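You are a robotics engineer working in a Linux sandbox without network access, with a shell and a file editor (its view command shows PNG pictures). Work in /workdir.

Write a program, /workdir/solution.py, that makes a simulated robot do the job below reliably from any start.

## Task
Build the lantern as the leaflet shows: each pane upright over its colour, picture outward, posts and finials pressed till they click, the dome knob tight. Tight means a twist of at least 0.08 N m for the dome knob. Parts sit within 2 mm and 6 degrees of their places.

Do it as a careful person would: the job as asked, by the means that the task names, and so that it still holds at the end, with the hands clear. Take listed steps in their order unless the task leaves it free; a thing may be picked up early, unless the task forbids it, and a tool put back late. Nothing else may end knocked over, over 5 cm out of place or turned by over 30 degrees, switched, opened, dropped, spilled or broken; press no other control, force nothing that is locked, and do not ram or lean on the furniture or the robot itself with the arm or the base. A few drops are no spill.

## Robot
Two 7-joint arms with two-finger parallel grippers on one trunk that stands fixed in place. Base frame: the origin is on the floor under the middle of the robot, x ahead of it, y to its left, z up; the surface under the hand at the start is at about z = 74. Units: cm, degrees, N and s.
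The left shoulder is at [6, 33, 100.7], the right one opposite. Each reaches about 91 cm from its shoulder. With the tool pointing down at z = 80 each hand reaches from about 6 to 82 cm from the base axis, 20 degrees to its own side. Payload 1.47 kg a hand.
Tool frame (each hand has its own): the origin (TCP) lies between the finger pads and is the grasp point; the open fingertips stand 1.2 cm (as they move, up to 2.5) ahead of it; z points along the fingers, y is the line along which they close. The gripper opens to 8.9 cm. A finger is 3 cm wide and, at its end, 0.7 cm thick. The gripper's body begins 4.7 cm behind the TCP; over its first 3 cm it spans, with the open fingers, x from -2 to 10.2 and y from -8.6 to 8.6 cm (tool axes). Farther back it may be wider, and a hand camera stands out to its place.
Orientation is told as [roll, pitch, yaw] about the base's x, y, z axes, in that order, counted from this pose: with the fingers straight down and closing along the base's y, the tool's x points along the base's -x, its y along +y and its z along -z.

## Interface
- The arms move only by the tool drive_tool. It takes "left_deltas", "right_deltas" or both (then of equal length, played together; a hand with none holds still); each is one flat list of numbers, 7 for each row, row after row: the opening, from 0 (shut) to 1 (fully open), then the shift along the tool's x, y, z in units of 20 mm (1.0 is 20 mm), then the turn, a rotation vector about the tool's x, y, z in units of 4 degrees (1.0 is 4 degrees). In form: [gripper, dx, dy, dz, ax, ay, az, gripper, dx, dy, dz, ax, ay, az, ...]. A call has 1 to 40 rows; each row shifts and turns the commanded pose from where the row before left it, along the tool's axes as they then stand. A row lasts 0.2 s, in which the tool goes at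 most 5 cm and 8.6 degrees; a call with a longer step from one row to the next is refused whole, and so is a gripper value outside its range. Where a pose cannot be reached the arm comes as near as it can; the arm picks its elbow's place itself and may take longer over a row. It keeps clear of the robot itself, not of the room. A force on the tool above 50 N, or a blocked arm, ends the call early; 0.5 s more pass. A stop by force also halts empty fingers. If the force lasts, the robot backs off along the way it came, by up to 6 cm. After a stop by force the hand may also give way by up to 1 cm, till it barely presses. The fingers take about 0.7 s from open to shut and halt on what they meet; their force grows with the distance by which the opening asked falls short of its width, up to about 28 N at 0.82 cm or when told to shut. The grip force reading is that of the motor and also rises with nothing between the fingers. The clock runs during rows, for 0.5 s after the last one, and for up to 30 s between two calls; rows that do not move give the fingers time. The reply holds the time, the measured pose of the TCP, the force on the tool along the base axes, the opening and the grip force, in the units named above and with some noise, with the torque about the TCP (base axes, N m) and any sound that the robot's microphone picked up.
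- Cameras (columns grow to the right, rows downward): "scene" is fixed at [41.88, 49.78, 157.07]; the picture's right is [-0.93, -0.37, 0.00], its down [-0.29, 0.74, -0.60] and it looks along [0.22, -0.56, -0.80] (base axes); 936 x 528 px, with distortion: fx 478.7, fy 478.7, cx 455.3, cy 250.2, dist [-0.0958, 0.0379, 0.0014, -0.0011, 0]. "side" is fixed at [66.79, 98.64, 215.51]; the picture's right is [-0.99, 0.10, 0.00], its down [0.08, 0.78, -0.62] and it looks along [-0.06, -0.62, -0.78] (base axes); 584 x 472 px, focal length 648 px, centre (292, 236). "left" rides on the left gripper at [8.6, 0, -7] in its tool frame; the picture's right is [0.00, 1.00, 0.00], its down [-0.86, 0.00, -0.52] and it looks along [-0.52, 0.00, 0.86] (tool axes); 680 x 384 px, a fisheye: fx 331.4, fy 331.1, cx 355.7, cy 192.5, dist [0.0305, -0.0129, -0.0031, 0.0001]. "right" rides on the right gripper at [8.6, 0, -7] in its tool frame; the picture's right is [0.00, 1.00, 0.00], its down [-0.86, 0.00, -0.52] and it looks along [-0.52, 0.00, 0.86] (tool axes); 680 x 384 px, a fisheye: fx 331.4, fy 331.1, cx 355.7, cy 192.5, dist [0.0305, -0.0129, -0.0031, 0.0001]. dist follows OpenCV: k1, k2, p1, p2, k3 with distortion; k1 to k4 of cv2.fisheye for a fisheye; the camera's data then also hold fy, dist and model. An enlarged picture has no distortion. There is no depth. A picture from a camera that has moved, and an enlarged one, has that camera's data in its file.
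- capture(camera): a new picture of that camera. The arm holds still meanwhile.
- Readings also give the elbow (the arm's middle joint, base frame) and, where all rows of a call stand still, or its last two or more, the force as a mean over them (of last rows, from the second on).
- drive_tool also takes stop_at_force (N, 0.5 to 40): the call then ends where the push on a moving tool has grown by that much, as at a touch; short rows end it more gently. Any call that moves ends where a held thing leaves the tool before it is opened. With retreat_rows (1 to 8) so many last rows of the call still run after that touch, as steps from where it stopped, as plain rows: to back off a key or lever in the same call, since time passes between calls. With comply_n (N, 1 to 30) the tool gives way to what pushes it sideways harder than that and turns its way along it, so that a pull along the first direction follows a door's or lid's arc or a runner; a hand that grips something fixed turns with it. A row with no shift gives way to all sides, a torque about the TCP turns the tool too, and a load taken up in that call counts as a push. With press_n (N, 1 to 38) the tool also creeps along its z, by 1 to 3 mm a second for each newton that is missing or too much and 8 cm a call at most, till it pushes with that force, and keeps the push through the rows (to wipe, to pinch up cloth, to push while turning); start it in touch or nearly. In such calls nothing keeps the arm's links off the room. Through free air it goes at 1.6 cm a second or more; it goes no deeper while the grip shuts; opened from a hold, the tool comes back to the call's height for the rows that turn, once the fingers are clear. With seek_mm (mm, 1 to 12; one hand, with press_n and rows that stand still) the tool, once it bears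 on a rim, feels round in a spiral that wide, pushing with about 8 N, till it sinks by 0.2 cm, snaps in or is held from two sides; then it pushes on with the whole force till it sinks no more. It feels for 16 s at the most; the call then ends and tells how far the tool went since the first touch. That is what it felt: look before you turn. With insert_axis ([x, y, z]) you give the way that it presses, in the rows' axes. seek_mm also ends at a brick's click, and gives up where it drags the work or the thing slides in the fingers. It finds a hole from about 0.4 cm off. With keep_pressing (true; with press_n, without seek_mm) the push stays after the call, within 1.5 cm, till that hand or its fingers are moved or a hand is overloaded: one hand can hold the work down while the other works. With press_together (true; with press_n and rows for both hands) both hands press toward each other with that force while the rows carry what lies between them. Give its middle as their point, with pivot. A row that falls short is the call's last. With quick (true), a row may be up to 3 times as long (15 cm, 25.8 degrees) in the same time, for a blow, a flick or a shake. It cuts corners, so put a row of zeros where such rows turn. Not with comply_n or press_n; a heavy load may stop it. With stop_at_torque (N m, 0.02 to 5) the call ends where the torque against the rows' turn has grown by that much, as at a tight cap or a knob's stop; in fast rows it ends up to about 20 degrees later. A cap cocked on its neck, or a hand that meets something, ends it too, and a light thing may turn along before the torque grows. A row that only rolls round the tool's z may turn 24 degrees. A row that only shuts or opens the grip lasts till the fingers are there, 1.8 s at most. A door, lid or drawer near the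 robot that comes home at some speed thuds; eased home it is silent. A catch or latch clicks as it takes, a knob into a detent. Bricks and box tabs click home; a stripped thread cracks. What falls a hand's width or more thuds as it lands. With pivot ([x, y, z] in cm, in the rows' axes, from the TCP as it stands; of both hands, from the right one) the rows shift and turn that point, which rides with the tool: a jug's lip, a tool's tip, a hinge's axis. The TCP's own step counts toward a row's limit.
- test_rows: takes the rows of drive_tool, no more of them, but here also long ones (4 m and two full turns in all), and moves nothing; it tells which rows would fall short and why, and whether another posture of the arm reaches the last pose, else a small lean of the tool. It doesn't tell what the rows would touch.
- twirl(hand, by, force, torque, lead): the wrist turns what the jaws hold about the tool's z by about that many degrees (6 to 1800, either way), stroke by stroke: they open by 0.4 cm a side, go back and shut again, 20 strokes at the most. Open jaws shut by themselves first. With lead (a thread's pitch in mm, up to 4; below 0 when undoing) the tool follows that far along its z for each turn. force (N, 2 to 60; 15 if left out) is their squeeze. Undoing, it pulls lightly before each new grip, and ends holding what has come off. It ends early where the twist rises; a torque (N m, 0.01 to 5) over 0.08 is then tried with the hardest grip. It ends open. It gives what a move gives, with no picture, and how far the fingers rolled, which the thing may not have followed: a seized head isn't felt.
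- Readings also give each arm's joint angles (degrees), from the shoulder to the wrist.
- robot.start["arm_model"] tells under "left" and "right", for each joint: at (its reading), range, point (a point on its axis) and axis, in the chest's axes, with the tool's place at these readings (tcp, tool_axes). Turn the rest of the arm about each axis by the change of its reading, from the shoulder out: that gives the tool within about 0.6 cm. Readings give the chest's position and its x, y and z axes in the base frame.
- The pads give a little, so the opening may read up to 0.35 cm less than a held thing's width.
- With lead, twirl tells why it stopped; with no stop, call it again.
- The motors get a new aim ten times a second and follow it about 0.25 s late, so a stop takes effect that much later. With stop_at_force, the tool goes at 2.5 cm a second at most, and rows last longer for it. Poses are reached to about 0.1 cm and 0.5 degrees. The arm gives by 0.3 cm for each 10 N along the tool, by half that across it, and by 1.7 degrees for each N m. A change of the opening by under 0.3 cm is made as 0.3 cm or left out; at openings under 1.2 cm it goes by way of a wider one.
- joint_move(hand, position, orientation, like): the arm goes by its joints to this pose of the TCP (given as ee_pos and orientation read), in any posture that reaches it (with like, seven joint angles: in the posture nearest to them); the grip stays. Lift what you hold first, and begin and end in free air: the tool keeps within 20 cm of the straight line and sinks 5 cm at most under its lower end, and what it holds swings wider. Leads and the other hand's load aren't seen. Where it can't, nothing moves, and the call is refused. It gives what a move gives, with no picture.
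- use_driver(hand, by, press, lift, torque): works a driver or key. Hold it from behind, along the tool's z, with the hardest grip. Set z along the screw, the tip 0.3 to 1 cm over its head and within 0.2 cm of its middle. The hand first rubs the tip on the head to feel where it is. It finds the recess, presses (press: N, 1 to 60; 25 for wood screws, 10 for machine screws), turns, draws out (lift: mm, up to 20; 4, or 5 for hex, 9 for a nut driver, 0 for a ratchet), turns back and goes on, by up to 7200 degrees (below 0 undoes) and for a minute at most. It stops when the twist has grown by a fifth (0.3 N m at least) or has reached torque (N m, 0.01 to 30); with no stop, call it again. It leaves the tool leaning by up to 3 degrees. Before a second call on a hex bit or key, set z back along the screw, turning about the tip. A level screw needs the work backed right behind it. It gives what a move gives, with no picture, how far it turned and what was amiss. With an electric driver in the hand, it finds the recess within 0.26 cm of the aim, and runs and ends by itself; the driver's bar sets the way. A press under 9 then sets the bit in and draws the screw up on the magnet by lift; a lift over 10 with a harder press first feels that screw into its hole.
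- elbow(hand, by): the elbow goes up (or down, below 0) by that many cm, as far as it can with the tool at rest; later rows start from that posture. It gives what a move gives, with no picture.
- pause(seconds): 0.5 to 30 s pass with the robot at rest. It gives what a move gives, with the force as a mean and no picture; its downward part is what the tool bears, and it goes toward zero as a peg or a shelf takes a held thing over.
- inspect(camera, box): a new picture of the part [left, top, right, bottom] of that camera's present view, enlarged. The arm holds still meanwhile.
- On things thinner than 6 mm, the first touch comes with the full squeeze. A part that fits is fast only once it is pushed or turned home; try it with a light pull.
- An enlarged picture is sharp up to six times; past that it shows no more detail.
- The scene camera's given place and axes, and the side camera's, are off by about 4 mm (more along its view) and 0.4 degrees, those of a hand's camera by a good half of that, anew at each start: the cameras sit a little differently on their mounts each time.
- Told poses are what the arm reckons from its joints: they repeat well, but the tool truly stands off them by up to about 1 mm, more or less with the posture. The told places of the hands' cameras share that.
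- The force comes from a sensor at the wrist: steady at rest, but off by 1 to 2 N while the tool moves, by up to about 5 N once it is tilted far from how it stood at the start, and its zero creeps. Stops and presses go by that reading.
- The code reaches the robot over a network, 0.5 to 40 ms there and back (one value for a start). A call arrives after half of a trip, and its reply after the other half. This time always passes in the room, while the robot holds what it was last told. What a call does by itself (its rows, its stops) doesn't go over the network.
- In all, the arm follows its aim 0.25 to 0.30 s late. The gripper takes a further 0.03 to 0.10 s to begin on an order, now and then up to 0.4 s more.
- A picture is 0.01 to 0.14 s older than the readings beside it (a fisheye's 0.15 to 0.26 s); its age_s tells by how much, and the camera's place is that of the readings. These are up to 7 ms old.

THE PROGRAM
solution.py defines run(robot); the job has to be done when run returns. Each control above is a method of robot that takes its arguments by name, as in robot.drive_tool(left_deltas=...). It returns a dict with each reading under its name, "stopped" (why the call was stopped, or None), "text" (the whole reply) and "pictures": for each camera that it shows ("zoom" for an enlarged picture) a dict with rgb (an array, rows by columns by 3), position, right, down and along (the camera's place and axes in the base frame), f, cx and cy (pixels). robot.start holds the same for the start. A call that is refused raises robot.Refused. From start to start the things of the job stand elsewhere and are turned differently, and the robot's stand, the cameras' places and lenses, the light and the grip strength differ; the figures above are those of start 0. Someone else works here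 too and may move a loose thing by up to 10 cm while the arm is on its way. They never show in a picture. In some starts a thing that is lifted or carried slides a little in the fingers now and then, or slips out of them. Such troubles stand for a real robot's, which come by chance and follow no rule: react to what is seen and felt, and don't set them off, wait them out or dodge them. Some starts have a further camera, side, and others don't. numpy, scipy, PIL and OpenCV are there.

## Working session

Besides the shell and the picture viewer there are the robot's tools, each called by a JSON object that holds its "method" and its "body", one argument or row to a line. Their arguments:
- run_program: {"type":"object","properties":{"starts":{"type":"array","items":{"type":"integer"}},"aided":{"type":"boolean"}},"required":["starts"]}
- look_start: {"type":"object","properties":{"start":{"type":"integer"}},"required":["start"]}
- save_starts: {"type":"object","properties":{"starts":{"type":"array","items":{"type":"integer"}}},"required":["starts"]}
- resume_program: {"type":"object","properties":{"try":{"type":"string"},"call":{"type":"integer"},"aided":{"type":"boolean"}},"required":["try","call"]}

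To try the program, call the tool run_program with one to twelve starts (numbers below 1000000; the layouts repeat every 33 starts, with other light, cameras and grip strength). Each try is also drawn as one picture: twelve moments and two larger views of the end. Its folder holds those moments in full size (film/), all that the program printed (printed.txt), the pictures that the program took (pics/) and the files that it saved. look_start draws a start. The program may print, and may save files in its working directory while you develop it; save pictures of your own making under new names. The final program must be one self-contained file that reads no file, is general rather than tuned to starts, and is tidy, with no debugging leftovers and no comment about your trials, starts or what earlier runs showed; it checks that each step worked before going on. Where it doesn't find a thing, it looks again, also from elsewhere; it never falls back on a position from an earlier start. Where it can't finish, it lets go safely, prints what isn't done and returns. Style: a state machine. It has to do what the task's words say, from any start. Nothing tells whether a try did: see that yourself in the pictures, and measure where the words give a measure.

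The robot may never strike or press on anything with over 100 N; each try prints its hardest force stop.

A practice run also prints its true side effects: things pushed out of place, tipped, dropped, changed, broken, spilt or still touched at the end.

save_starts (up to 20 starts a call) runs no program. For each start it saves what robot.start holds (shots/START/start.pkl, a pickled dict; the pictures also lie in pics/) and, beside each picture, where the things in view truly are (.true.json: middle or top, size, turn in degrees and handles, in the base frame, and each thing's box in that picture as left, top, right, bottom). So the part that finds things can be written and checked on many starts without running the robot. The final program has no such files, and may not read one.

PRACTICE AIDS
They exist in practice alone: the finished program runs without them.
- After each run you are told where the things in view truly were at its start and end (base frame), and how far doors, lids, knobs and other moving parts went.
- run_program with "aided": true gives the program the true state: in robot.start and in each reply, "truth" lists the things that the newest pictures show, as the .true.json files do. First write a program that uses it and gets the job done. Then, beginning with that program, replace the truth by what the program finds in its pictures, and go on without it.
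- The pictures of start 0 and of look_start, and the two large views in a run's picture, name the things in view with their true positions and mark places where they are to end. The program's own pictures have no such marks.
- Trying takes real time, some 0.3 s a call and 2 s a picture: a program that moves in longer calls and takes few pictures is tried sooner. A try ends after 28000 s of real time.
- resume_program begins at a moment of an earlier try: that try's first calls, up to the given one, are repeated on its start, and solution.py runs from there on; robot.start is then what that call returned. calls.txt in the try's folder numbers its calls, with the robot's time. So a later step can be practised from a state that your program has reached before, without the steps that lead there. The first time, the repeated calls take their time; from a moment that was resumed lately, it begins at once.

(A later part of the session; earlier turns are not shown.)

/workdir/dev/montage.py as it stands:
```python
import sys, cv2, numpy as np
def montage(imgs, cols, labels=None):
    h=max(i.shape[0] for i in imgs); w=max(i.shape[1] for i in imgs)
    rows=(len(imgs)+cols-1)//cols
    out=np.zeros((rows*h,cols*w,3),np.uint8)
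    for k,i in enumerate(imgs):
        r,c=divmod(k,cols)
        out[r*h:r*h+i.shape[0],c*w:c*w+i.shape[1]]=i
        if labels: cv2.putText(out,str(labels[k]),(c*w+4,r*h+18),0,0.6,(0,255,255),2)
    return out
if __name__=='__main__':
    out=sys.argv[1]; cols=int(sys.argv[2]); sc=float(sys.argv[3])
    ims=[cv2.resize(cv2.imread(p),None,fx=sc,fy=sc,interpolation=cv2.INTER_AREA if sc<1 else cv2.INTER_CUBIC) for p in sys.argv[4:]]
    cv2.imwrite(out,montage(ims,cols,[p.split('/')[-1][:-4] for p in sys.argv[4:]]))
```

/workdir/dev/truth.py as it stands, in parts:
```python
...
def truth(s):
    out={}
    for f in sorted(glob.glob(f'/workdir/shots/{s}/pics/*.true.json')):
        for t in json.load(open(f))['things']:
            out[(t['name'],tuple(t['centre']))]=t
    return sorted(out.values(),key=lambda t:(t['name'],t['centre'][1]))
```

```bash
cd /workdir && cat dev/src/20_view.py dev/src/30_shapes.py
```

```text
# ---------------------------------------------------------------------------------------------
# Pictures
# ---------------------------------------------------------------------------------------------

MAT_COLOUR = np.array([0.79, 1.0, 0.83])

# How much a pixel has of each tint, from its channels as shares of the brightest one.
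TINTS = {
    "gold": lambda r, g, b, light: ramp(np.minimum(r, g) - b, 0.25, 0.38),
    "yellow": lambda r, g, b, light: ramp(np.minimum(r, g) - b, 0.1, 0.2) * ramp(g, 0.66, 0.76),
    "red": lambda r, g, b, light: ramp(r - g - 1.5 * np.maximum(g - b, 0), 0.22, 0.38),
    "blue": lambda r, g, b, light: ramp(b - r, 0.15, 0.3) * ramp(b - g, 0.0, 0.1),
    "green": lambda r, g, b, light: ramp(g - r, 0.25, 0.36) * ramp(g - b, 0.0, 0.1),
    "brown": lambda r, g, b, light: ramp(r - g, 0.15, 0.22) * ramp(r - g, 0.55, 0.45),
    "wood": lambda r, g, b, light: ramp(r - b, 0.08, 0.16) * ramp(r - g, 0.36, 0.26),
    "mat": lambda r, g, b, light: ramp(g - r, 0.03, 0.1) * ramp(g - b, 0.0, 0.05),
    "white": lambda r, g, b, light: ramp(np.ptp([r, g, b], 0), 0.15, 0.07) * ramp(light, 0.25, 0.4),
}


class View:
    """A picture by a hand's camera. The camera's pose is corrected by the hand's mount."""

    def __init__(self, picture, hand):
        self.picture, self.hand, self.tool = picture, hand, hand.pose
        self.fingers = self.tool @ gripper(hand.width)[:SEEN_BOXES]
        self.maps = {}

    @property
    def pose(self):
        return self.tool @ LENS @ self.hand.mount

    @property
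    def eye(self):
        return self.pose[:3, 3]

    def map(self, name):
        """The picture in balanced colours ("colour"), or how much of a tint each pixel has."""
        if name == "colour" and name not in self.maps:
            smooth = cv2.GaussianBlur(self.picture["rgb"].astype(np.float32), (0, 0), 0.8)
            gain = self.hand.gain.astype(np.float32)
            self.maps[name] = np.minimum(smooth * gain / 255, gain.min())
        elif name not in self.maps:
            light = self.map("colour").max(-1)
            shares = np.moveaxis(self.map("colour"), -1, 0) / (light + 0.04)
            self.maps[name] = TINTS[name](*shares, light)
        return self.maps[name]

    def pixels(self, points):
        return lens_pixels(self.picture, apply(inv(self.pose), points))

    def shows(self, pixels, margin):
        size = np.array(self.picture["rgb"].shape[1::-1])
        return ((pixels >= margin) & (pixels <= size - 1 - margin)).all(-1)

    def paint(self, mask, boxes):
        """Clears the mask where the picture shows these boxes."""
        ring = along_sides([(-1, -1), (1, -1), (1, 1), (-1, 1)], 6)
        faces = [np.insert(ring, axis, side, axis=1) for axis in range(3) for side in (-1, 1)]
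        for one in boxes:
            for face in self.pixels(apply(one, faces)):
                cv2.fillPoly(mask, [np.round(face).astype(np.int32)], 0)


def along_sides(corners, count):
    """So many points on each side of a polygon."""
    corners = np.array(corners, float)
    points = np.linspace(corners, np.roll(corners, -1, 0), count, endpoint=False, axis=1)
    return points.reshape(-1, corners.shape[-1])


def lens_pixels(camera, points):
    """Pixel coordinates of points that are given in the camera's own axes."""
    x, y, z = np.moveaxis(points, -1, 0)
    radius = np.hypot(x, y) + 1e-9
    theta = np.arctan2(radius, z)
    if camera.get("model") == "fisheye":
        bent = theta * np.polyval([*camera["dist"][::-1], 1.0], np.minimum(theta, 1.3) ** 2)
    else:
        bent = np.tan(np.minimum(theta, 1.45))
    return np.stack([camera["cx"] + camera["f"] * x * bent / radius,
                     camera["cy"] + camera.get("fy", camera["f"]) * y * bent / radius], -1)


def sample(image, pixels, border=cv2.BORDER_REPLICATE):
    """The image's values at a grid of pixel coordinates."""
    return cv2.remap(image, pixels.astype(np.float32), None, cv2.INTER_LINEAR, borderMode=border)


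def white_balance(views):
    """The gains that give the mat its known colour in these pictures of one camera."""
    pixels = np.concatenate([view.picture["rgb"].reshape(-1, 3) for view in views]).astype(float)
    greenish = pixels[(pixels[:, 1] > 1.07 * pixels[:, [0, 2]].max(1)) & (pixels[:, 1] > 50)]
    if len(greenish) < 1000:
        raise Trouble("the mat is not to be seen")
    colour = np.median(greenish, 0)
    return MAT_COLOUR * colour[1] / colour


def snap(hand):
    return View(hand.link.call("capture", camera=hand.name)["pictures"][hand.name], hand)


def zoom(hand, points, margin=1.0):
    """An enlarged picture by the hand's camera of the points and so many cm around them."""
    camera = hand.camera
    local = apply(inv(hand.pose @ LENS @ hand.mount), np.reshape(points, (-1, 3)))
    pixels = lens_pixels(camera, local)
    pad = margin * camera["f"] / np.linalg.norm(local, axis=1).min()
    height, width = camera["rgb"].shape[:2]
    low = np.clip(pixels.min(0) - pad, 0, [width - 40, height - 40])
    high = np.clip(pixels.max(0) + pad, low + 40, [width, height])
    reply = hand.link.call("inspect", camera=hand.name, box=[int(v) for v in (*low, *high)])
    return View(reply["pictures"]["zoom"], hand)


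# ---------------------------------------------------------------------------------------------
# Models of the things. Each has its origin in the middle of its underside, and z up.
# ---------------------------------------------------------------------------------------------

@dataclass
class Shape:
    """What a kind of thing looks like and how much room it takes."""

    name: str
    boxes: list
    edges: list = ()
    width: float = 0.0
    profile: list = None
    face: str = None

    def __post_init__(self):
        self.boxes = np.array(self.boxes)
        self.middle = self.boxes[0][:3, 3]


@dataclass(eq=False)
class Thing:
    """A thing in the room. A part that is built in has its seat: its pose on the base."""

    shape: Shape
    pose: np.ndarray = None
    seat: np.ndarray = None

    @property
    def boxes(self):
        return self.pose @ self.shape.boxes

    @property
    def middle(self):
        return apply(self.pose, self.shape.middle)

    @property
    def corners(self):
        cube = np.array(list(itertools.product((-1, 1), repeat=3)))
        return np.concatenate([apply(one, cube) for one in self.boxes])

    @property
    def tilt(self):
        return angle(self.pose[:3, 2], Z)


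def edge_samples(starts, ends, one, other, centre):
    """Points along edges, each with the normals of the edge's two faces and the way inward."""
    samples = []
    for start, end, first, second in zip(*(np.reshape(a, (-1, 3)) for a in (starts, ends, one, other))):
        length = norm(end - start)
        count = 1 if length < 0.28 else max(4, int(np.sqrt(length) * 7))
        for share in (np.arange(count) + 0.75) / (count + 0.5):
            point = start + share * (end - start)
            samples.append([point, first, second, centre - point])
    return np.array(samples)


def loft(tint, rings):
    """The edges of a body that is spanned by rings of corners, the lowest ring first."""
    rings = np.array(rings, float)
    after = np.roll(rings, -1, 1)
    sides = after - rings
    faces = unit(np.cross(sides[:-1] + sides[1:], rings[1:] - rings[:-1]))
    cap = np.broadcast_to(Z, rings[:1].shape)
    layers = np.concatenate([-cap, faces, cap])
    return tint, edge_samples([*rings, *rings[:-1]], [*after, *rings[1:]], [*layers[:-1], *faces],
                              [*layers[1:], *np.roll(faces, 1, 1)], rings.mean((0, 1)))


def rectangle(half_x, half_y, z=0.0):
    return np.array([(-half_x, -half_y, z), (half_x, -half_y, z),
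                     (half_x, half_y, z), (-half_x, half_y, z)])


def circle(radius, z=0.0, sides=48):
    return np.array([radius * level(360 * k / sides) + z * Z for k in range(sides)])


def block(tint, half_x, half_y, bottom, top):
    return loft(tint, [rectangle(half_x, half_y, bottom), rectangle(half_x, half_y, top)])


def revolved(tint, profile):
    return loft(tint, [circle(radius, z) for z, radius in profile])


def marking(tint, corners, place):
    """The outline of a patch of colour in the plane z = 0 of the place."""
    starts = apply(place, corners + 0.01 * Z)
    ends, normal = np.roll(starts, -1, 0), place[:3, 2]
    outward = 1e-3 * unit(np.cross(ends - starts, normal))
    return tint, edge_samples(starts, ends, outward + normal, outward - normal, starts.mean(0))


def turned(degrees, position=(0, 0, 0)):
    return frame(spin(Z * degrees), position)


SIDES = {"blue": 0, "green": 90, "red": 180, "yellow": 270}
QUARTERS = [turned(degrees) for degrees in SIDES.values()]
CORNER = 4.7
MAT_THICKNESS = 0.8

MAT = Shape("mat", [column(16.0, 33.5, 0.0, MAT_THICKNESS)],
            [marking("mat", rectangle(16.0, 33.5), turned(0, Z * MAT_THICKNESS))])
TABLE = Shape("table", [column(90.0, 120.0, -5.0, 0.0)])
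LEAFLET = Shape("leaflet", [frame(spin(Y * 15)) @ box((-0.5, -23, 0), (14, 23, 32))])
POST_RACK = Shape("post rack", [column(2.4, 10.4, 0.0, 1.5)], [block("wood", 2.4, 10.4, 0.0, 1.5)])
PANE_RACK = Shape("pane rack", [column(2.6, 10.8, 0.0, 0.6), box((0.3, -10.8, 0), (1.4, 10.8, 2.2)),
                                box((-1.4, -10.8, 0), (-0.3, 10.8, 2.2))],
                  [block("wood", 2.6, 10.8, 0.0, 0.6)])

BASE = Shape("base", [column(6.2, 6.2, 0.0, 2.0)],
             [marking(tint, rectangle(0.456, 3.5), turned(side) @ turned(0, (5.5, 0, 2.0)))
              for tint, side in SIDES.items()])

TEA_LIGHT_PROFILE = [(0.0, 1.9), (2.05, 1.9)]
TEA_LIGHT = Shape("tea light", [column(1.9, 1.9, 0.0, 2.05), column(0.5, 0.5, 2.05, 3.7)],
                  [revolved("white", TEA_LIGHT_PROFILE)], 3.75, TEA_LIGHT_PROFILE)


def post_edges():
    """The outline of a post, without the ends of its grooves."""
    tint, samples = loft("gold", [rectangle(half, half, z) for z, half in ((0, 0.8), (9.85, 0.8), (10, 0.72))])
    return [(tint, samples[np.abs(samples[:, 0, :2]).min(1) > 0.3])]


POST = Shape("post", [column(0.8, 0.8, 0.0, 10.0), column(0.55, 0.55, -0.9, 0.0)], post_edges(), 1.6)


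def pane_shape(colour):
    """A pane. Its picture faces along x."""
    picture = frame(np.column_stack([Y, Z, X]), (0.15, 0, 4.95))
    end = frame(np.column_stack([X, -Z, Y]), (0, 4.25, 4.95))
    tint = "gold" if colour == "yellow" else colour
    edges = [block(None, 0.15, 4.25, 0.0, 9.9), marking(tint, rectangle(4.25, 4.95), picture),
             marking("white", rectangle(0.15, 4.25), turned(0, Z * 9.9)),
             *(marking("white", rectangle(0.15, 4.95), half @ end) for half in QUARTERS[::2])]
    return Shape(f"{colour} pane", [column(0.15, 4.25, 0.0, 9.9)], edges, 0.3, face=tint)


PANE_BORDER = np.array([(0, y, z) for y in (-3.8, 3.8) for z in (4.5, 6.5, 8.5)]
                       + [(0, y, 9.3) for y in (-3.6, -2, 2, 3.6)])
PANES = {colour: pane_shape(colour) for colour in ("green", "blue", "red", "yellow")}

ROOF = Shape("roof", [column(6.2, 6.2, 0.8, 1.4), column(3.7, 3.7, 0.0, 0.8), column(3.0, 3.0, 1.4, 3.0),
                      column(1.7, 1.7, 3.0, 4.6), column(0.3, 0.3, 4.6, 5.6)],
             [block("red", 6.2, 6.2, 0.8, 1.4),
              *(marking("yellow", circle(0.25, sides=8), quarter @ turned(0, (4.66, y, 1.4)))
                for quarter in QUARTERS for y in (-1.82, 1.82)),
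              *(marking("white", circle(0.125, sides=4), quarter @ turned(0, (5.86, y, 1.4)))
                for quarter in QUARTERS for y in np.linspace(-5.86, 5.86, 21)[1:])], 3.4)

FINIAL_PROFILE = [(0.0, 0.78), (0.1, 0.85), (0.55, 0.85), (1.0, 0.85), (1.2, 0.9), (1.45, 0.84),
                  (1.7, 0.72), (1.95, 0.57), (2.22, 0.36), (2.45, 0.19), (2.68, 0.11), (2.8, 0.08)]
FINIAL = Shape("finial", [column(0.85, 0.85, 0.0, 1.9), column(0.4, 0.4, 1.9, 2.8)],
               [revolved("gold", FINIAL_PROFILE)], 1.75, FINIAL_PROFILE)

KNOB_PROFILE = [(0.0, 1.3), (0.1, 1.37), (1.5, 1.37), (1.75, 1.4), (2.05, 1.3), (2.5, 1.0),
                (2.9, 0.7), (3.25, 0.3), (3.6, 0.17), (3.8, 0.1)]
KNOB = Shape("dome knob", [column(1.37, 1.37, 0.0, 2.6), column(0.7, 0.7, 2.6, 3.8)],
             [revolved("gold", KNOB_PROFILE)], 2.8, KNOB_PROFILE)
```

```bash
cd /workdir && cat dev/src/40_fit.py dev/src/45_search.py
```

```text
# ---------------------------------------------------------------------------------------------
# Fitting models to pictures
# ---------------------------------------------------------------------------------------------

NO_BOXES = np.zeros((0, 4, 4))


def outline(thing, view, blockers):
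    """For each tint, the points of the thing's outline that the view shows, with their normals."""
    blockers = np.concatenate([grown(view.fingers, 0.08), blockers])
    own = grown(thing.boxes, 0.004) if thing.shape.profile is None else NO_BOXES
    for tint in {tint for tint, _ in thing.shape.edges}:
        samples = np.concatenate([part for name, part in thing.shape.edges if name == tint])
        points, one, other, inward = (samples @ thing.pose[:3, :3].T).swapaxes(0, 1)
        points = points + thing.pose[:3, 3]
        rays = points - view.eye
        first, second = (one * rays).sum(1, keepdims=True), (other * rays).sum(1, keepdims=True)
        normals = unit(np.abs(second) * one + np.abs(first) * other)
        pixel = np.linalg.norm(rays, axis=1) / view.picture["f"]
        room = -(inward * normals).sum(1) / pixel
        keep = np.flatnonzero(((first * second)[:, 0] < 0) & (room > 1.5))
        keep = keep[view.shows(view.pixels(points[keep]), 4)
                    & ~hidden(view.eye, points[keep], blockers)
                    & ~hidden(view.eye, points[keep], own, inside=False)]
        if len(keep):
            yield tint, points[keep], normals[keep], pixel[keep]


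def edges_near(view, tint, points, normals, pixel, reach):
    """The three likeliest edges across the outline at each point: offsets in pixels, and scores."""
    steps = np.arange(-reach - 4, reach + 5)
    pixels = view.pixels(points[:, None] + (normals * pixel[:, None])[:, None] * steps[:, None])
    colours = sample(view.map("colour"), pixels)
    change = (np.linalg.norm(colours[:, 2:] - colours[:, :-2], axis=-1)
              / (colours[:, 1:-1].max(-1) + 0.2))
    before, here, after = change[:, 2:-4], change[:, 3:-3], change[:, 4:-2]
    scores = (here > before) * (here >= after) * here ** 2 / (here ** 2 + 0.07 ** 2)
    if tint:
        amount = sample(view.map(tint), pixels)
        inner, outer = np.maximum(amount[:, :-8], amount[:, 2:-6]), amount[:, 8:]
        scores *= (0.3 + 0.7 * inner) * (1 - 0.6 * outer)
    else:
        scores *= 0.7
    offsets = steps[4:-4] + 0.5 * (after - before) / np.maximum(2 * here - before - after, 1e-6)
    best = np.argsort(-scores * np.exp(-0.5 * (steps[4:-4] / reach) ** 2), axis=1)[:, :3]
    return np.take_along_axis(offsets, best, 1), np.take_along_axis(scores, best, 1)


def measure(things, views, blockers, pivot, sigma):
    """Edges near the things' outlines, and how the outlines move with the unknowns of refine."""
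    found = []
    for view, thing in itertools.product(views, things):
        others = [other.boxes for other in things if other is not thing]
        for tint, points, normals, pixel in outline(thing, view, np.concatenate([blockers, *others])):
            columns = []
            for place, sign in ((pivot, 1), (view.pose, -1)):
                arms, ways = apply(inv(place), points), sign * normals @ place[:3, :3]
                columns += [ways, np.radians(np.cross(arms, ways))]
            slopes = np.column_stack([np.hstack(columns) / pixel[:, None], np.ones(len(points))])
            reach = int(np.clip(2.5 * np.linalg.norm(slopes * sigma, axis=1).max(), 4, 120))
            found.append((slopes, *edges_near(view, tint, points, normals, pixel, reach)))
    return [np.concatenate(part) for part in zip(*found)]


def agreement(slopes, offsets, scores, changes, blur):
    """How well each point of the outline lies on an edge, for each of the changes."""
    misses = (changes @ slopes.T)[..., None] - offsets
    return scores * np.exp(-0.5 * (misses / blur) ** 2)


def refine(things, views, blockers, pivot, sigma, mount=np.zeros(6), rounds=3):
    """Moves the things as one body until their outlines lie on edges of the pictures.

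    The unknowns are a shift and a turn in the pivot's axes, with the spreads sigma; a correction
    of the camera's mount, with the spreads mount; and a swelling of the outline by blur. Tells
    what share of the outline lies on edges of the right tint in the end.
    """
    sigma = np.r_[sigma, mount, 0.6] + 1e-6
    total, support = np.zeros(13), 0.0
    for narrow in (1.0, 0.25, 0.08)[:rounds]:
        found = measure(things, views, blockers, pivot, sigma * narrow)
        if not found or len(found[0]) < 12:
            return 0.0
        slopes, offsets, scores = found
        spread = np.linalg.norm(slopes * sigma * narrow, axis=1, keepdims=True)
        draws = np.random.default_rng(0).normal(size=(1500, 13))
        few = slice(None, None, 1 + len(slopes) // 150)
        fits = agreement(slopes[few], offsets[few], scores[few], draws * sigma * narrow,
                         0.3 * spread[few] + 1.0).max(-1).mean(-1)
        odds = fits - 0.01 * ((draws * narrow + total / sigma) ** 2).sum(1)
        change = draws[np.argmax(odds)] * sigma * narrow
        for share in (0.3, 0.3, 0.2, 0.2, 0.1, 0.1, 0.05, 0.0, 0.0):
            blur = share * spread + 1.2
            weights = agreement(slopes, offsets, scores, change, blur)
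            weights *= scores / (weights.sum(1, keepdims=True) + 0.15) / blur ** 2
            weights *= min(1.0, 120 * len(views) / len(slopes))
            matrix = (slopes.T * weights.sum(1)) @ slopes + np.diag(sigma ** -2)
            change = np.linalg.solve(matrix, slopes.T @ (weights * offsets).sum(1) - total / sigma ** 2)
        support = agreement(slopes, offsets, scores, change, 1.5).max(-1).mean()
        total[:12] += change[:12]
        motion = nudged(pivot, change[:6]) @ inv(pivot)
        for thing in things:
            thing.pose = motion @ thing.pose
        pivot = moved(pivot, pivot[:3, :3] @ change[:3])
        views[0].hand.mount = nudged(views[0].hand.mount, change[6:12])
    return float(support)


# ---------------------------------------------------------------------------------------------
# Searching the table
# ---------------------------------------------------------------------------------------------

@dataclass
class Stance:
    """One way in which a thing rests on the table, and how it is found.

    Probes are (tint, weight, points) around the place where it rests; a weight below 0 asks for
    the tint's absence. They are tried at each of the turns. Starts are the poses over that place
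    from which the fit sets out, with the spreads sigma.
    """

    probes: list
    turns: range
    starts: list
    sigma: tuple


def inside_outside(tint, half_x, half_y, z, margin=0.7):
    return [(tint, sign, along_sides(rectangle(half_x - sign * margin, half_y - sign * margin, z), 5))
            for sign in (1, -1)]


def small_part_stances(shape):
    """Upright, or lying with any heading."""
    radius, length = shape.width / 2, shape.profile[-1][0]
    probes = [("gold", 1, circle(0.6 * radius, 1.1 * radius, 8)),
              ("gold", -1, circle(2.3 * radius, 1.1 * radius, 12))]
    lying = [turned(degrees) @ frame(spin(Y * 90), (-0.4 * length, 0, radius)) for degrees in range(0, 360, 30)]
    return [Stance(probes, range(1), [np.eye(4)], (0.3, 0.3, 0.1, 1, 1, 0)),
            Stance(probes, range(1), lying, (0.3, 0.3, 0.2, 12, 12, 12))]


def pane_stances(shape):
    """Standing in a rack."""
    around = [(0, y, z) for y in (-5, 5) for z in (5, 7, 9)] + [(0, y, 11.3) for y in (-3, -1, 1, 3)]
    return [Stance([(shape.face, 1.5, PANE_BORDER + Z * 0.6), (shape.face, -1.5, around)], range(0, 180, 6),
                   [turned(degrees, Z * 0.6) for degrees in (0, 180)], (0.3, 0.3, 0.1, 0.3, 2, 3))]


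def rack_stances(half_x, half_y):
    """On the mat."""
    (_, _, inside), (_, _, outside) = inside_outside("wood", half_x, half_y, 1.0)
    return [Stance([("wood", 0.5, inside), ("mat", -1.5, inside), ("mat", 1, outside)],
                   range(0, 180, 4), [np.eye(4)], LEVEL)]


LEVEL = (0.3, 0.3, 0.1, 0.2, 0.2, 2.5)
STANCES = {
    MAT.name: [Stance(inside_outside("mat", 16.0, 33.5, MAT_THICKNESS), range(-12, 13, 2), [np.eye(4)],
                      (0.5, 0.5, 0, 0, 0, 1))],
    BASE.name: [Stance([(tint, 0.25, apply(turned(side), [(5.5, y, 2.0) for y in (-3, -1, 1, 3)]))
                        for tint, side in SIDES.items()], range(0, 360, 5), [np.eye(4)], LEVEL)],
    ROOF.name: [Stance(inside_outside("red", 6.1, 6.1, 1.4), range(0, 90, 5), [np.eye(4)], LEVEL)],
    POST.name: [Stance([("gold", 1, [(0, 0, z) for z in (3, 5, 7, 9, 11)]),
                        ("gold", -0.7, circle(1.9, 11, 8)), ("gold", -0.3, [(0, 0, 14)])], range(1),
                       [turned(degrees, Z * 1.5) for degrees in (0, 30, 60)], (0.3, 0.3, 0.1, 0.7, 0.7, 10))],
    **{shape.name: pane_stances(shape) for shape in PANES.values()},
    POST_RACK.name: rack_stances(2.4, 10.4),
    PANE_RACK.name: rack_stances(2.6, 10.8),
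    LEAFLET.name: [Stance([("white", sign, [(sign * x, y, 0) for x in (0.5, 1.5) for y in range(-23, 24, 2)])
                           for sign in (1, -1)], range(-40, 41, 2), [np.eye(4)], LEVEL)],
    TEA_LIGHT.name: [Stance([("white", 1, circle(1.3, 2.0, 8)), ("white", -1, circle(3.0, 2.0, 12))],
                            range(1), [np.eye(4)], (0.4, 0.4, 0.2, 8, 8, 0))],
    KNOB.name: small_part_stances(KNOB),
    FINIAL.name: small_part_stances(FINIAL),
}


def best_fit(thing, stances, place, views, blockers):
    """Fits the thing from each start of its stances over the place, and keeps the best fit."""
    fits = []
    for stance in stances:
        for start in stance.starts:
            thing.pose = place @ start
            pivot = frame(place[:3, :3], thing.middle)
            fits.append((refine([thing], views, blockers, pivot, stance.sigma, rounds=1), thing.pose, stance))
    finished = []
    for _, thing.pose, stance in sorted(fits, key=lambda fit: -fit[0])[:3]:
        pivot = frame(place[:3, :3], thing.middle)
        finished.append((refine([thing], views, blockers, pivot, stance.sigma), thing.pose))
    support, thing.pose = max(finished, key=lambda fit: fit[0])
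    if thing.shape.face and facing(thing, views) < 0:
        thing.pose = thing.pose @ turned(180)
    return support


def facing(pane, views):
    """Above 0 if the views show the pane's colour on the side where its model has the picture."""
    votes = 0.0
    for view in views:
        pixels = view.pixels(apply(pane.pose, PANE_BORDER))[None]
        colour = sample(view.map(pane.shape.face), pixels, cv2.BORDER_CONSTANT).mean()
        votes += colour * (unit(view.eye - pane.middle) @ pane.pose[:3, 0])
    return votes


class Chart:
    """The table from above, as several views show it. What has been found is masked out."""

    CELL = 0.25

    def __init__(self, views, low=(20, -60), high=(95, 60)):
        self.views = views
        x, y = np.meshgrid(*(np.arange(a, b, self.CELL) for a, b in zip(low, high)), indexing="ij")
        self.points = np.stack([x, y, np.zeros_like(x)], -1)
        self.masks = []
        for view in views:
            camera = view.picture
            mask = np.zeros(camera["rgb"].shape[:2], np.float32)
            cv2.circle(mask, (int(camera["cx"]), int(camera["cy"])), int(1.03 * camera["f"]), 1, -1)
            view.paint(mask, grown(view.fingers, 0.15))
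            self.masks.append(mask)

    def cover(self, thing):
        for view, mask in zip(self.views, self.masks):
            view.paint(mask, grown(thing.boxes, 0.2))

    def evidence(self, tint, height):
        """For each place, the share of the views that show the tint at this height over it."""
        seen, count = 0.0, 0.4
        for view, mask in zip(self.views, self.masks):
            pixels = view.pixels(self.points + Z * height)
            valid = sample(mask, pixels, cv2.BORDER_CONSTANT)
            seen, count = seen + valid * sample(view.map(tint), pixels), count + valid
        return seen / count

    def places(self, stance, near=None):
        """The places, as (score, pose), where the probes agree with the views, the best first."""
        pad = int(40 / self.CELL)
        rows, columns = self.points.shape[:2]
        layers = {(tint, point[2]) for tint, _, points in stance.probes for point in points}
        layers = {layer: np.pad(self.evidence(*layer), pad) for layer in layers}
        best, turns = np.full((2, rows, columns), -1.0, np.float32)
        for degrees in stance.turns:
            score = np.zeros((rows, columns), np.float32)
            for tint, weight, points in stance.probes:
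                cells = np.round(apply(turned(degrees), points) / self.CELL).astype(int) + pad
                score += weight / len(points) * sum(layers[tint, point[2]][i:i + rows, j:j + columns]
                                                    for point, (i, j, _) in zip(points, cells))
            score = cv2.GaussianBlur(score, (0, 0), 1.0)
            turns[score > best] = degrees
            best = np.maximum(best, score)
        if near is not None:
            best[np.linalg.norm(self.points[..., :2] - near[:2], axis=-1) > 16] = -1
        while best.max() > 0.15:
            cell = np.unravel_index(np.argmax(best), best.shape)
            yield float(best[cell]), turned(turns[cell], self.points[cell])
            cv2.circle(best, (int(cell[1]), int(cell[0])), int(3 / self.CELL), -1, -1)
```

```bash
cd /workdir && cat dev/src/50_bench.py dev/off.py dev/exp/dbg.py dev/truth.py
```

```text
# ---------------------------------------------------------------------------------------------
# What is known of the things on the table
# ---------------------------------------------------------------------------------------------

TABLE_HEIGHT = 74.0
GOOD_FIT = 0.33


def boxes_of(things):
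    return np.concatenate([NO_BOXES, *(thing.boxes for thing in things)])


def levelled(pose, height):
    """The pose set upright at this height."""
    return frame(spin(arc(pose[:3, 2], Z)) @ pose[:3, :3], (*pose[:2, 3], height))


class Bench:
    """The things on the table. A thing whose place is not known has no pose."""

    def __init__(self):
        self.table = Thing(TABLE, turned(0, Z * TABLE_HEIGHT))
        self.mat, self.leaflet = Thing(MAT), Thing(LEAFLET)
        self.base, self.roof = Thing(BASE, seat=np.eye(4)), Thing(ROOF)
        self.tea_light, self.knob = Thing(TEA_LIGHT), Thing(KNOB)
        self.posts = [Thing(POST) for _ in range(4)]
        self.finials = [Thing(FINIAL) for _ in range(4)]
        self.panes = {colour: Thing(shape) for colour, shape in PANES.items()}
        self.racks = [Thing(POST_RACK), Thing(PANE_RACK), Thing(PANE_RACK)]
        self.things = [self.base, self.roof, *self.posts, self.leaflet, *self.panes.values(),
                       *self.racks, self.tea_light, self.knob, *self.finials]

    @property
    def mat_top(self):
        return self.table.pose[2, 3] + MAT_THICKNESS

    @property
    def host(self):
        """The part of the lantern that the next parts go onto."""
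        return self.base if self.roof.seat is None else self.roof

    @property
    def members(self):
        return [thing for thing in self.things if thing.seat is not None]

    def known(self, *without):
        return [thing for thing in self.things if thing.pose is not None and thing not in without]

    def blockers(self, *without):
        """The boxes of what may hide a thing from a camera."""
        return boxes_of(self.known(self.leaflet, *without))

    def set_height(self, mat_top):
        rise = Z * (mat_top - self.mat_top)
        self.table.pose, self.mat.pose = moved(self.table.pose, rise), moved(self.mat.pose, rise)

    def ground(self, points):
        """The height of the mat or the table under the points."""
        on_mat = (np.abs(apply(np.linalg.inv(self.mat.boxes[0]), points)[..., :2]) < 1).all(-1)
        return self.table.pose[2, 3] + MAT_THICKNESS * on_mat

    def seat_pose(self, seat):
        return self.host.pose @ inv(self.host.seat) @ seat

    def move_lantern(self, host_pose):
        self.host.pose = host_pose
        for member in self.members:
            member.pose = self.seat_pose(member.seat)

    def fit_lantern(self, view, blockers, sigma):
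        """Corrects the lantern's pose by a view of it. Tells whether the view shows it there."""
        host = self.host
        before = host.pose
        self.move_lantern(levelled(before, self.mat_top + host.seat[2, 3]))
        guides = [host] + [post for post in self.posts if post.seat is not None and host is self.base]
        blockers = np.concatenate([blockers, self.blockers(*guides)])
        found = refine(guides, [view], blockers, host.pose, sigma) > GOOD_FIT
        self.move_lantern(host.pose if found else before)
        return found

    def find(self, thing, chart, near=None, rise=0.0):
        """Looks for the thing in the chart; it has no pose after this if it is not there."""
        stances = STANCES[thing.shape.name]
        chart.points[..., 2] = rise + (self.table.pose[2, 3] if thing is self.mat
                                       else self.ground(chart.points))
        for _, place in itertools.islice(chart.places(stances[0], near), 3):
            thing.pose = place
            if not thing.shape.edges or best_fit(thing, stances, place, chart.views,
                                                 self.blockers(thing)) > GOOD_FIT:
                return True
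        thing.pose = None
        return False

    def survey(self, views, held):
        """Finds every thing anew in views of the whole table. Tells which were not found."""
        chart = Chart(views)
        host, post_rack = self.host, self.racks[0]
        before = {thing: thing.pose for thing in (host, post_rack)}
        for thing in self.known(*held):
            thing.pose = None
        if not (self.find(self.mat, chart) and self.find(host, chart, rise=host.seat[2, 3])):
            host.pose = before[host]
            raise Trouble("the mat or the lantern is not to be seen")
        if host is self.roof:
            host.pose = min((host.pose @ quarter for quarter in QUARTERS),
                            key=lambda pose: angle(pose[:3, 0], before[host][:3, 0]))
        self.move_lantern(levelled(host.pose, self.mat_top + host.seat[2, 3]))
        for thing in sorted(self.things, key=lambda thing: thing.seat is None):
            near = None
            if thing is self.leaflet:
                near = self.mat.middle + 25 * X
            elif thing is post_rack:
                poses = [before[post_rack], *(post.pose for post in self.posts)]
                near = next((pose[:3, 3] for pose in poses if pose is not None), None)
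            if thing.pose is not None or self.find(thing, chart, near):
                chart.cover(thing)
        return [thing for thing in self.things if thing.pose is None]

    def find_again(self, thing, views):
        """Looks for a thing near its last place in close views of that place."""
        last = thing.middle
        chart = Chart(views, last[:2] - 9, last[:2] + 9)
        for other in self.known(thing):
            chart.cover(other)
        if not self.find(thing, chart):
            raise Trouble(f"the {thing.shape.name} is not where it was")
"""offline helpers"""
import sys,pickle,json,glob,time; sys.path.insert(0,'/workdir/dev')
from core import *
from montage import montage
np.set_printoptions(precision=3,suppress=True,linewidth=200)
class FH:
    def __init__(s,name,pose,mount=None,opening=8.9): s.name=name; s.side=1 if name=='left' else -1; s.pose=pose; s.mount=np.eye(4) if mount is None else mount; s.width=opening; s.gain=np.ones(3)
def loadkeep(path):
    d=pickle.load(open(path,'rb')); hands={}; out=[]
    for v in d['views']:
        if v['hand']:
            h=hands.setdefault(v['hand'],FH(v['hand'],v['tool'],v['mount'])); h.pose=v['tool']; h.width=v.get('opening') or 0.0
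            if v.get('gain') is not None: h.gain=v['gain']
            w=View(v['data'],h); w.tag=v.get('tag'); w.rgb=v['data']['rgb']; w.width=h.width; out.append(w)
    d['hands']=hands
    return out,d
def draw(v,things,blockers=NO_BOXES,im=None,col=(255,0,255),r=1,scale=1):
    if im is None: im=cv2.resize(v.picture['rgb'][:,:,::-1],None,fx=scale,fy=scale,interpolation=cv2.INTER_CUBIC)
    for t in things:
        others=[o.boxes for o in things if o is not t]
        for tint,pts,n,px in outline(t,v,np.concatenate([blockers,*others])):
            for u in (v.pixels(pts)+.5)*scale-.5: cv2.circle(im,(int(round(u[0]*16)),int(round(u[1]*16))),int(16*r),col,-1,cv2.LINE_AA,4)
    return im
def delta(a,b):
    e=inv(a)@b; return np.r_[e[:3,3],spin_of(e[:3,:3])]
def orth(v,O,e1,e2,a,b,ppc,grid=0.5):
    A=np.arange(a[0],a[1],1/ppc)+0.5/ppc; B=np.arange(b[0],b[1],1/ppc)+0.5/ppc
    G=np.asarray(O,float)+A[None,:,None]*e1+B[:,None,None]*e2
    px=v.pixels(G); im=sample(v.picture['rgb'],px)[:,:,::-1].copy(); im[~v.shows(px,0)]=0
    for g in np.arange(np.ceil(a[0]/grid)*grid,a[1],grid): im[::3,min(im.shape[1]-1,int((g-a[0])*ppc))]=(255,255,0) if abs(g)>1e-6 else (255,0,255)
    for g in np.arange(np.ceil(b[0]/grid)*grid,b[1],grid): im[min(im.shape[0]-1,int((g-b[0])*ppc)),::3]=(255,255,0) if abs(g)>1e-6 else (255,0,255)
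    return im
import pickle, os
np.set_printoptions(precision=3,suppress=True,linewidth=200)
def keep(name,views,**extra):
    os.makedirs('keep',exist_ok=True)
    pickle.dump({'views':[dict(data=v.picture,tool=v.tool,hand=v.hand.name,mount=v.hand.mount,gain=v.hand.gain,opening=getattr(v,'width',None),tag=getattr(v,'tag',None)) for v in views],**extra},open(f'keep/{name}.pkl','wb'))
def to(h,goal,rest=3):
    poses=blend(h.pose,goal); f=h.follow(poses[2::3]+poses[-1:])
    if f is not None and abs(f[-1,6])>185: poses=blend(h.pose,goal,-360.0*np.sign(f[-1,6])*h.chain.roll_sense)
    r=h.drive(poses,rest=rest)
    e=inv(goal)@h.pose
    if r or norm(e[:3,3])>0.25 or norm(spin_of(e[:3,:3]))>1.0: print('  !!',h.name,r,e[:3,3],spin_of(e[:3,:3]),h.joints)
def down(yaw,p,tilt=(0,0,0)):
    return frame(spin(tilt)@spin(Z*yaw)@TOOL_DOWN,p)
def looking_(target,dist,R):
    T=frame(R); c=T@LENS
    return moved(T,np.asarray(target,float)-c[:3,2]*dist-c[:3,3])
def cam_at(p,R): return frame(R,np.array(p,float)-R@LENS[:3,3])
import json, glob
def truth(s):
    out={}
    for f in sorted(glob.glob(f'/workdir/shots/{s}/pics/*.true.json')):
        for t in json.load(open(f))['things']:
            out[(t['name'],tuple(t['centre']))]=t
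    return sorted(out.values(),key=lambda t:(t['name'],t['centre'][1]))
```

```bash
cd /workdir && cat dev/exp/gather.py; cat dev/exp/t1.py; cat /tmp/a.py; ls runs shots | head -80
```

```text
def run(robot):
    link=Link(robot); L,R=Hand(link,'left'),Hand(link,'right')
    T={t['name']:t for t in robot.start['truth']}
    b=np.array(T['green pane']['centre'])+[11.2,-16.3,0] if 'green pane' in T else np.array(T['blue pane']['centre'])+[-4.8,-16.3,0]; b[2]=76.8
    views=[]
    def add(v,tag):
        v.tag=tag; v.width=v.hand.width if v.hand else None; views.append(v)
    def park(h): to(h,down(30*h.side,(36,46*h.side,104)))
    for k in ('scene','side'):
        if k in robot.start['pictures']: add(View(robot.start['pictures'][k]),k)
    L.opening=R.opening=0
    corners=b+np.array([[-6.2,-6.2,0],[6.2,6.2,0],[-6.2,6.2,0],[6.2,-6.2,0]])
    park(L)
    for h,shots in ((R,((0,-8,(27,-24,117)),(180,-28,(52,-24,118)),(180,-28,(52,-2,118)))),(L,((0,-8,(27,2,117)),(0,-8,(27,26,117)),(180,-28,(52,22,118))))):
        for yaw,pitch,p in shots:
            to(h,cam_at(p,down(yaw,(0,0,0),(0,pitch,0))[:3,:3]),4); add(snap(h),'wide')
        for yaw,tilt,d in ((180,(0,-30,0),25),(90*h.side,(0,-15,0),27),(0,(0,0,0),27),(-90*h.side,(0,-15,0),27)):
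            g=looking_(b,d,down(yaw,(0,0,0),tilt)[:3,:3]); to(h,g,4); add(zoom(h,corners,0.5),'calib')
        if h is R:
            c=np.array([b[0]+10,b[1]-18.9,76.3]); ends=[c,c+Z*10]
            tilt=(0,-20 if b[0]>56 else 0,0)
            g=down(180,c+Z*9.5,tilt); h.opening=3.0
            to(h,moved(g,Z*14)); to(h,moved(g,Z*6),4); add(zoom(h,ends,2),'post_hover')
            to(h,g); h.grip(0); h.shift(Z*13,rest=4); add(zoom(h,[e+Z*13 for e in ends],2),'post_held')
            to(h,moved(g,(b+[4.7,4.7,11])-c)); to(h,moved(g,(b+[4.7,4.7,2.5])-c),4); add(zoom(h,[*corners,apply(h.pose,[0,0,0])],1),'post_over'); add(snap(h),'post_over_wide')
            to(h,moved(g,Z*13)); to(h,moved(g,Z*1.5)); h.settle(moved(g,Z*1.5)); h.shift(-Z*1.5,0.2,stop_at_force=5); h.grip(3.0); h.shift(Z*14)
        else:
            c=np.array([b[0]-11.1,b[1]+16.3,75.4]); ends=[c+[0,s*4.25,z] for s in(-1,1) for z in(0,9.9)]
            h.opening=2.0; g=down(90,c+Z*9.2)
            to(h,moved(g,[-9,0,13])); to(h,moved(g,[-9,0,8]),4); add(zoom(h,ends,1),'pane_look')
            to(h,moved(g,Z*5.5),4); add(zoom(h,ends,1),'pane_hover')
            to(h,g); h.grip(0); h.shift(Z*12,rest=4); add(zoom(h,[e+Z*12 for e in ends],1),'pane_held'); add(snap(h),'pane_held_wide')
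            h.shift(-Z*12,0.5,stop_at_force=5); h.grip(2.0); h.shift(Z*14)
        h.opening=0; park(h)
    keep('gather',views,base=b,truth=robot.start['truth'])
def run(robot):
    import time
    link=Link(robot); L,R=Hand(link,'left'),Hand(link,'right')
    T={t['name']:t for t in robot.start['truth']}
    b=np.array(T['green pane']['centre'])+[11.2,-16.3,0] if 'green pane' in T else np.array(T['blue pane']['centre'])+[-4.8,-16.3,0]; b[2]=85
    for h in (L,R):
        eye=np.array([max(b[0]-26,28),b[1]+40*h.side,116]); look=unit(b-eye)
        cam=frame(axes(Z,look),eye); to(h,cam@inv(LENS)); print(h.name,h.pose[:3,3],h.joints); snap(h); zoom(h,[b+[6,6,-10],b+[-6,-6,-10],b+[6,-6,-10],b+[-6,6,-10],b+[0,0,14]],1)
    def test(h,poses):
        t=time.time(); r=robot.test_rows(**h.rows([h.pose,*poses])); print({k:v for k,v in r.items() if k not in('truth','pictures')},time.time()-t)
    test(R,blend(R.pose,down(0,(55,-20,85)),shift=15,turn=30))
    test(R,blend(R.pose,down(0,(85,-20,85)),shift=15,turn=30))
    test(R,blend(R.pose,down(0,(55,-20,85)),360,shift=15,turn=60))
    test(R,blend(R.pose,down(0,(12,0,85)),shift=15,turn=30))
    test(R,blend(R.pose,L.pose,shift=15,turn=30))
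    print(R.chain.range)
import sys; sys.path.insert(0,'/workdir/dev')
from off import *
ims=[]
for s in map(int,sys.argv[1:]):
    vs,d=loadkeep(f'runs/019_start{s}/keep/gather.pkl'); b=d['base']
    for name,h in d['hands'].items():
        h.gain=white_balance([v for v in vs if v.hand is h and v.tag=='wide'])
        cv=[v for v in vs if v.hand is h and v.tag in('calib','wide')]
        base=Thing(BASE,turned(0,(b[0],b[1],74.8))); q=refine([base],cv,NO_BOXES,base.pose,[.3,.3,.2,.3,.3,1.5],[.2,.2,.3,.4,.4,.4])
    W=[v for v in vs if v.tag=='wide']
    t0=time.time(); B=Bench(); miss=B.survey(W,[]); print('start',s,b,[m.shape.name for m in miss],round(time.time()-t0,1))
    for th in [B.mat]+B.known():
        print(f'{th.shape.name[:6]}',(th.middle-[b[0],b[1],0]).round(1).tolist(),round(th.tilt),round(heading(th.pose[:3,0 if th.tilt<45 else 2])),end=' | ')
    print()
    ims+=[draw(v,[f for f in B.known() if f.shape.edges],scale=1,r=0.5) for v in (W[2],W[3])]
    for k,v in enumerate((W[2],W[3])):
        if B.leaflet.pose is not None:
            for u in v.pixels(apply(B.leaflet.pose,[(0,y,0) for y in range(-22,23,2)])): cv2.circle(ims[-2+k],(int(u[0]),int(u[1])),2,(255,0,0),-1)
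cv2.imwrite('view/a.png',montage(ims,3))
runs:
003_start5
004_start5
005_start5
006_start5
007_start2
008_start2
009_start2
010_start2
011_start2
012_start2
013_start2
014_start2
015_start2
016_start2
017_start2
018_start2
019_start103
019_start118
019_start122
019_start125
019_start130
019_start131
020_start2

shots:
0
1
10
11
12
13
14
15
16
17
18
19
2
20
21
22
23
24
25
26
27
28
29
3
30
31
32
4
5
6
7
8
9
```

View /workdir/start0/pics/000_scene.png

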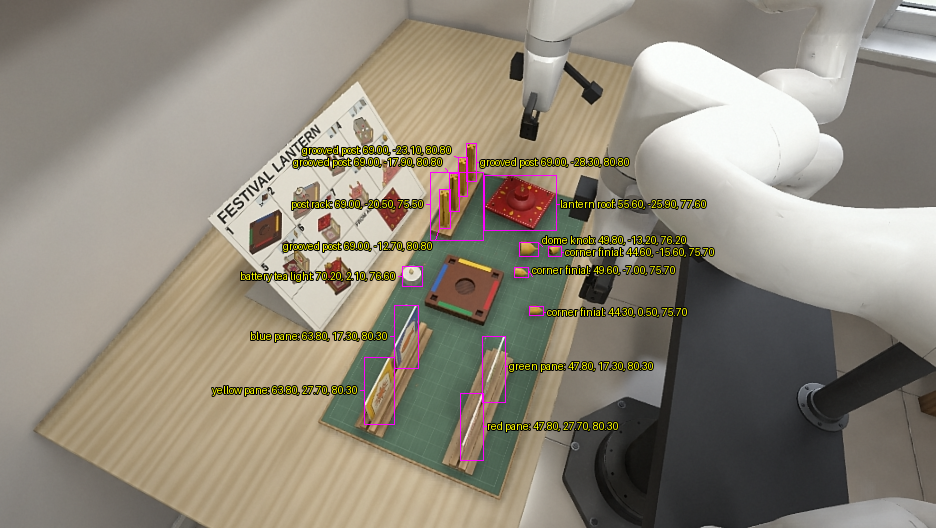

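```bash
cd /workdir && cat dev/exp/phys4.py | head -150; python3 -c "
import sys; sys.path.insert(0,'dev')
from truth import truth
for t in truth(0): print(t)
"
```

```text
def run(robot):
    link=Link(robot); L,R=Hand(link,'left'),Hand(link,'right')
    R.mount=nudged(np.eye(4),np.array((0.105,-0.089,0.15,-0.037,-0.07,0.101)))
    views=[]; b=np.array([53.93,-3.96,0])
    for c,s,off in (((51.8,-24.5),(-4.7,-4.7),(0,0)),((53.9,-31.5),(4.7,-4.7),(0.15,0))):
        R.opening=3.2
        g=down(180,(*c,77.6)); to(R,moved(g,Z*17)); to(R,moved(g,Z*4),4); views.append(zoom(R,[*c,76],3)); to(R,g); short('grip',R,R.grip(0)); line(R,Z*17,2)
        p=b+[s[0]+off[0],s[1]+off[1],90.2]
        to(R,down(180,p+Z*3),4); views.append(zoom(R,apply(R.pose,[0,0,3]),4)); to(R,down(180,p+Z*1.1))
        descend(R,3.4,0.2,32)
        R.grip(3.2); line(R,Z*5,2)
    R.opening=4.2
    g=down(180,(46.9,-27.7,77.9)); to(R,moved(g,Z*18)); to(R,moved(g,Z*4),4); views.append(zoom(R,[46.9,-27.7,76.5],3)); to(R,g); short('grip',R,R.grip(0)); line(R,Z*19,2)
    p=b+[0,0,93.7]
    to(R,down(180,p+Z*3),4); views.append(zoom(R,apply(R.pose,[0,0,3]),4)); to(R,down(180,p+Z*1.3))
    descend(R,1.6,0.2,4)
    keep('top',views)
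{'name': 'battery tea light', 'centre': [70.2, 2.1, 76.6], 'size': [3.8, 3.8, 3.7], 'yaw': 146.0, 'tilt': 0, 'foot_top_z': [74.8, 78.5], 'box': [235, 273, 250, 289]}
{'name': 'blue pane', 'centre': [63.8, 17.3, 80.3], 'size': [8.5, 0.3, 9.9], 'yaw': -90.0, 'tilt': 2, 'foot_top_z': [75.4, 85.3], 'box': [269, 294, 274, 345]}
{'name': 'corner finial', 'centre': [41.5, -28.9, 75.7], 'size': [1.8, 1.8, 2.8], 'yaw': -20.0, 'tilt': 90, 'foot_top_z': [74.6, 76.8], 'box': [332, 180, 339, 189]}
{'name': 'corner finial', 'centre': [44.6, -15.6, 75.7], 'size': [1.8, 1.8, 2.8], 'yaw': -38.0, 'tilt': 90, 'foot_top_z': [74.6, 76.8], 'box': [326, 218, 333, 227]}
{'name': 'corner finial', 'centre': [49.6, -7.0, 75.7], 'size': [1.8, 1.8, 2.8], 'yaw': 98.0, 'tilt': 90, 'foot_top_z': [74.6, 76.8], 'box': [311, 244, 322, 251]}
{'name': 'corner finial', 'centre': [44.3, 0.5, 75.7], 'size': [1.8, 1.8, 2.8], 'yaw': -69.0, 'tilt': 90, 'foot_top_z': [74.6, 76.8], 'box': [334, 265, 345, 273]}
{'name': 'dome knob', 'centre': [49.8, -13.2, 76.2], 'size': [2.8, 2.8, 3.8], 'yaw': -72.0, 'tilt': 90, 'foot_top_z': [74.4, 77.9], 'box': [305, 224, 320, 235]}
{'name': 'green pane', 'centre': [47.8, 17.3, 80.3], 'size': [8.5, 0.3, 9.9], 'yaw': -90.0, 'tilt': 2, 'foot_top_z': [75.4, 85.3], 'box': [333, 288, 342, 339]}
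{'name': 'grooved post', 'centre': [69.0, -28.3, 80.8], 'size': [1.6, 1.6, 10.9], 'yaw': -90.0, 'tilt': 0, 'foot_top_z': [75.4, 86.3], 'box': [236, 167, 244, 194]}
{'name': 'grooved post', 'centre': [69.0, -23.1, 80.8], 'size': [1.6, 1.6, 10.9], 'yaw': -90.0, 'tilt': 0, 'foot_top_z': [75.4, 86.3], 'box': [236, 180, 245, 207]}
{'name': 'grooved post', 'centre': [69.0, -17.9, 80.8], 'size': [1.6, 1.6, 10.9], 'yaw': -90.0, 'tilt': 0, 'foot_top_z': [75.4, 86.3], 'box': [237, 194, 246, 220]}
{'name': 'grooved post', 'centre': [69.0, -12.7, 80.8], 'size': [1.6, 1.6, 10.9], 'yaw': -90.0, 'tilt': 0, 'foot_top_z': [75.4, 86.3], 'box': [238, 209, 247, 238]}
{'name': 'lantern roof', 'centre': [55.6, -25.9, 77.6], 'size': [12.4, 12.4, 5.6], 'yaw': -99.0, 'tilt': 0, 'foot_top_z': [74.8, 80.4], 'box': [265, 179, 310, 214]}
{'name': 'post rack', 'centre': [69.0, -20.5, 75.5], 'size': [20.8, 4.8, 1.5], 'yaw': -90.0, 'tilt': 0, 'foot_top_z': [74.8, 76.3], 'box': [232, 186, 253, 247]}
{'name': 'red pane', 'centre': [47.8, 27.7, 80.3], 'size': [8.5, 0.3, 9.9], 'yaw': -90.0, 'tilt': 2, 'foot_top_z': [75.4, 85.3], 'box': [339, 326, 349, 378]}
{'name': 'yellow pane', 'centre': [63.8, 27.7, 80.3], 'size': [8.5, 0.3, 9.9], 'yaw': -90.0, 'tilt': 2, 'foot_top_z': [75.4, 85.3], 'box': [273, 332, 278, 385]}
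```

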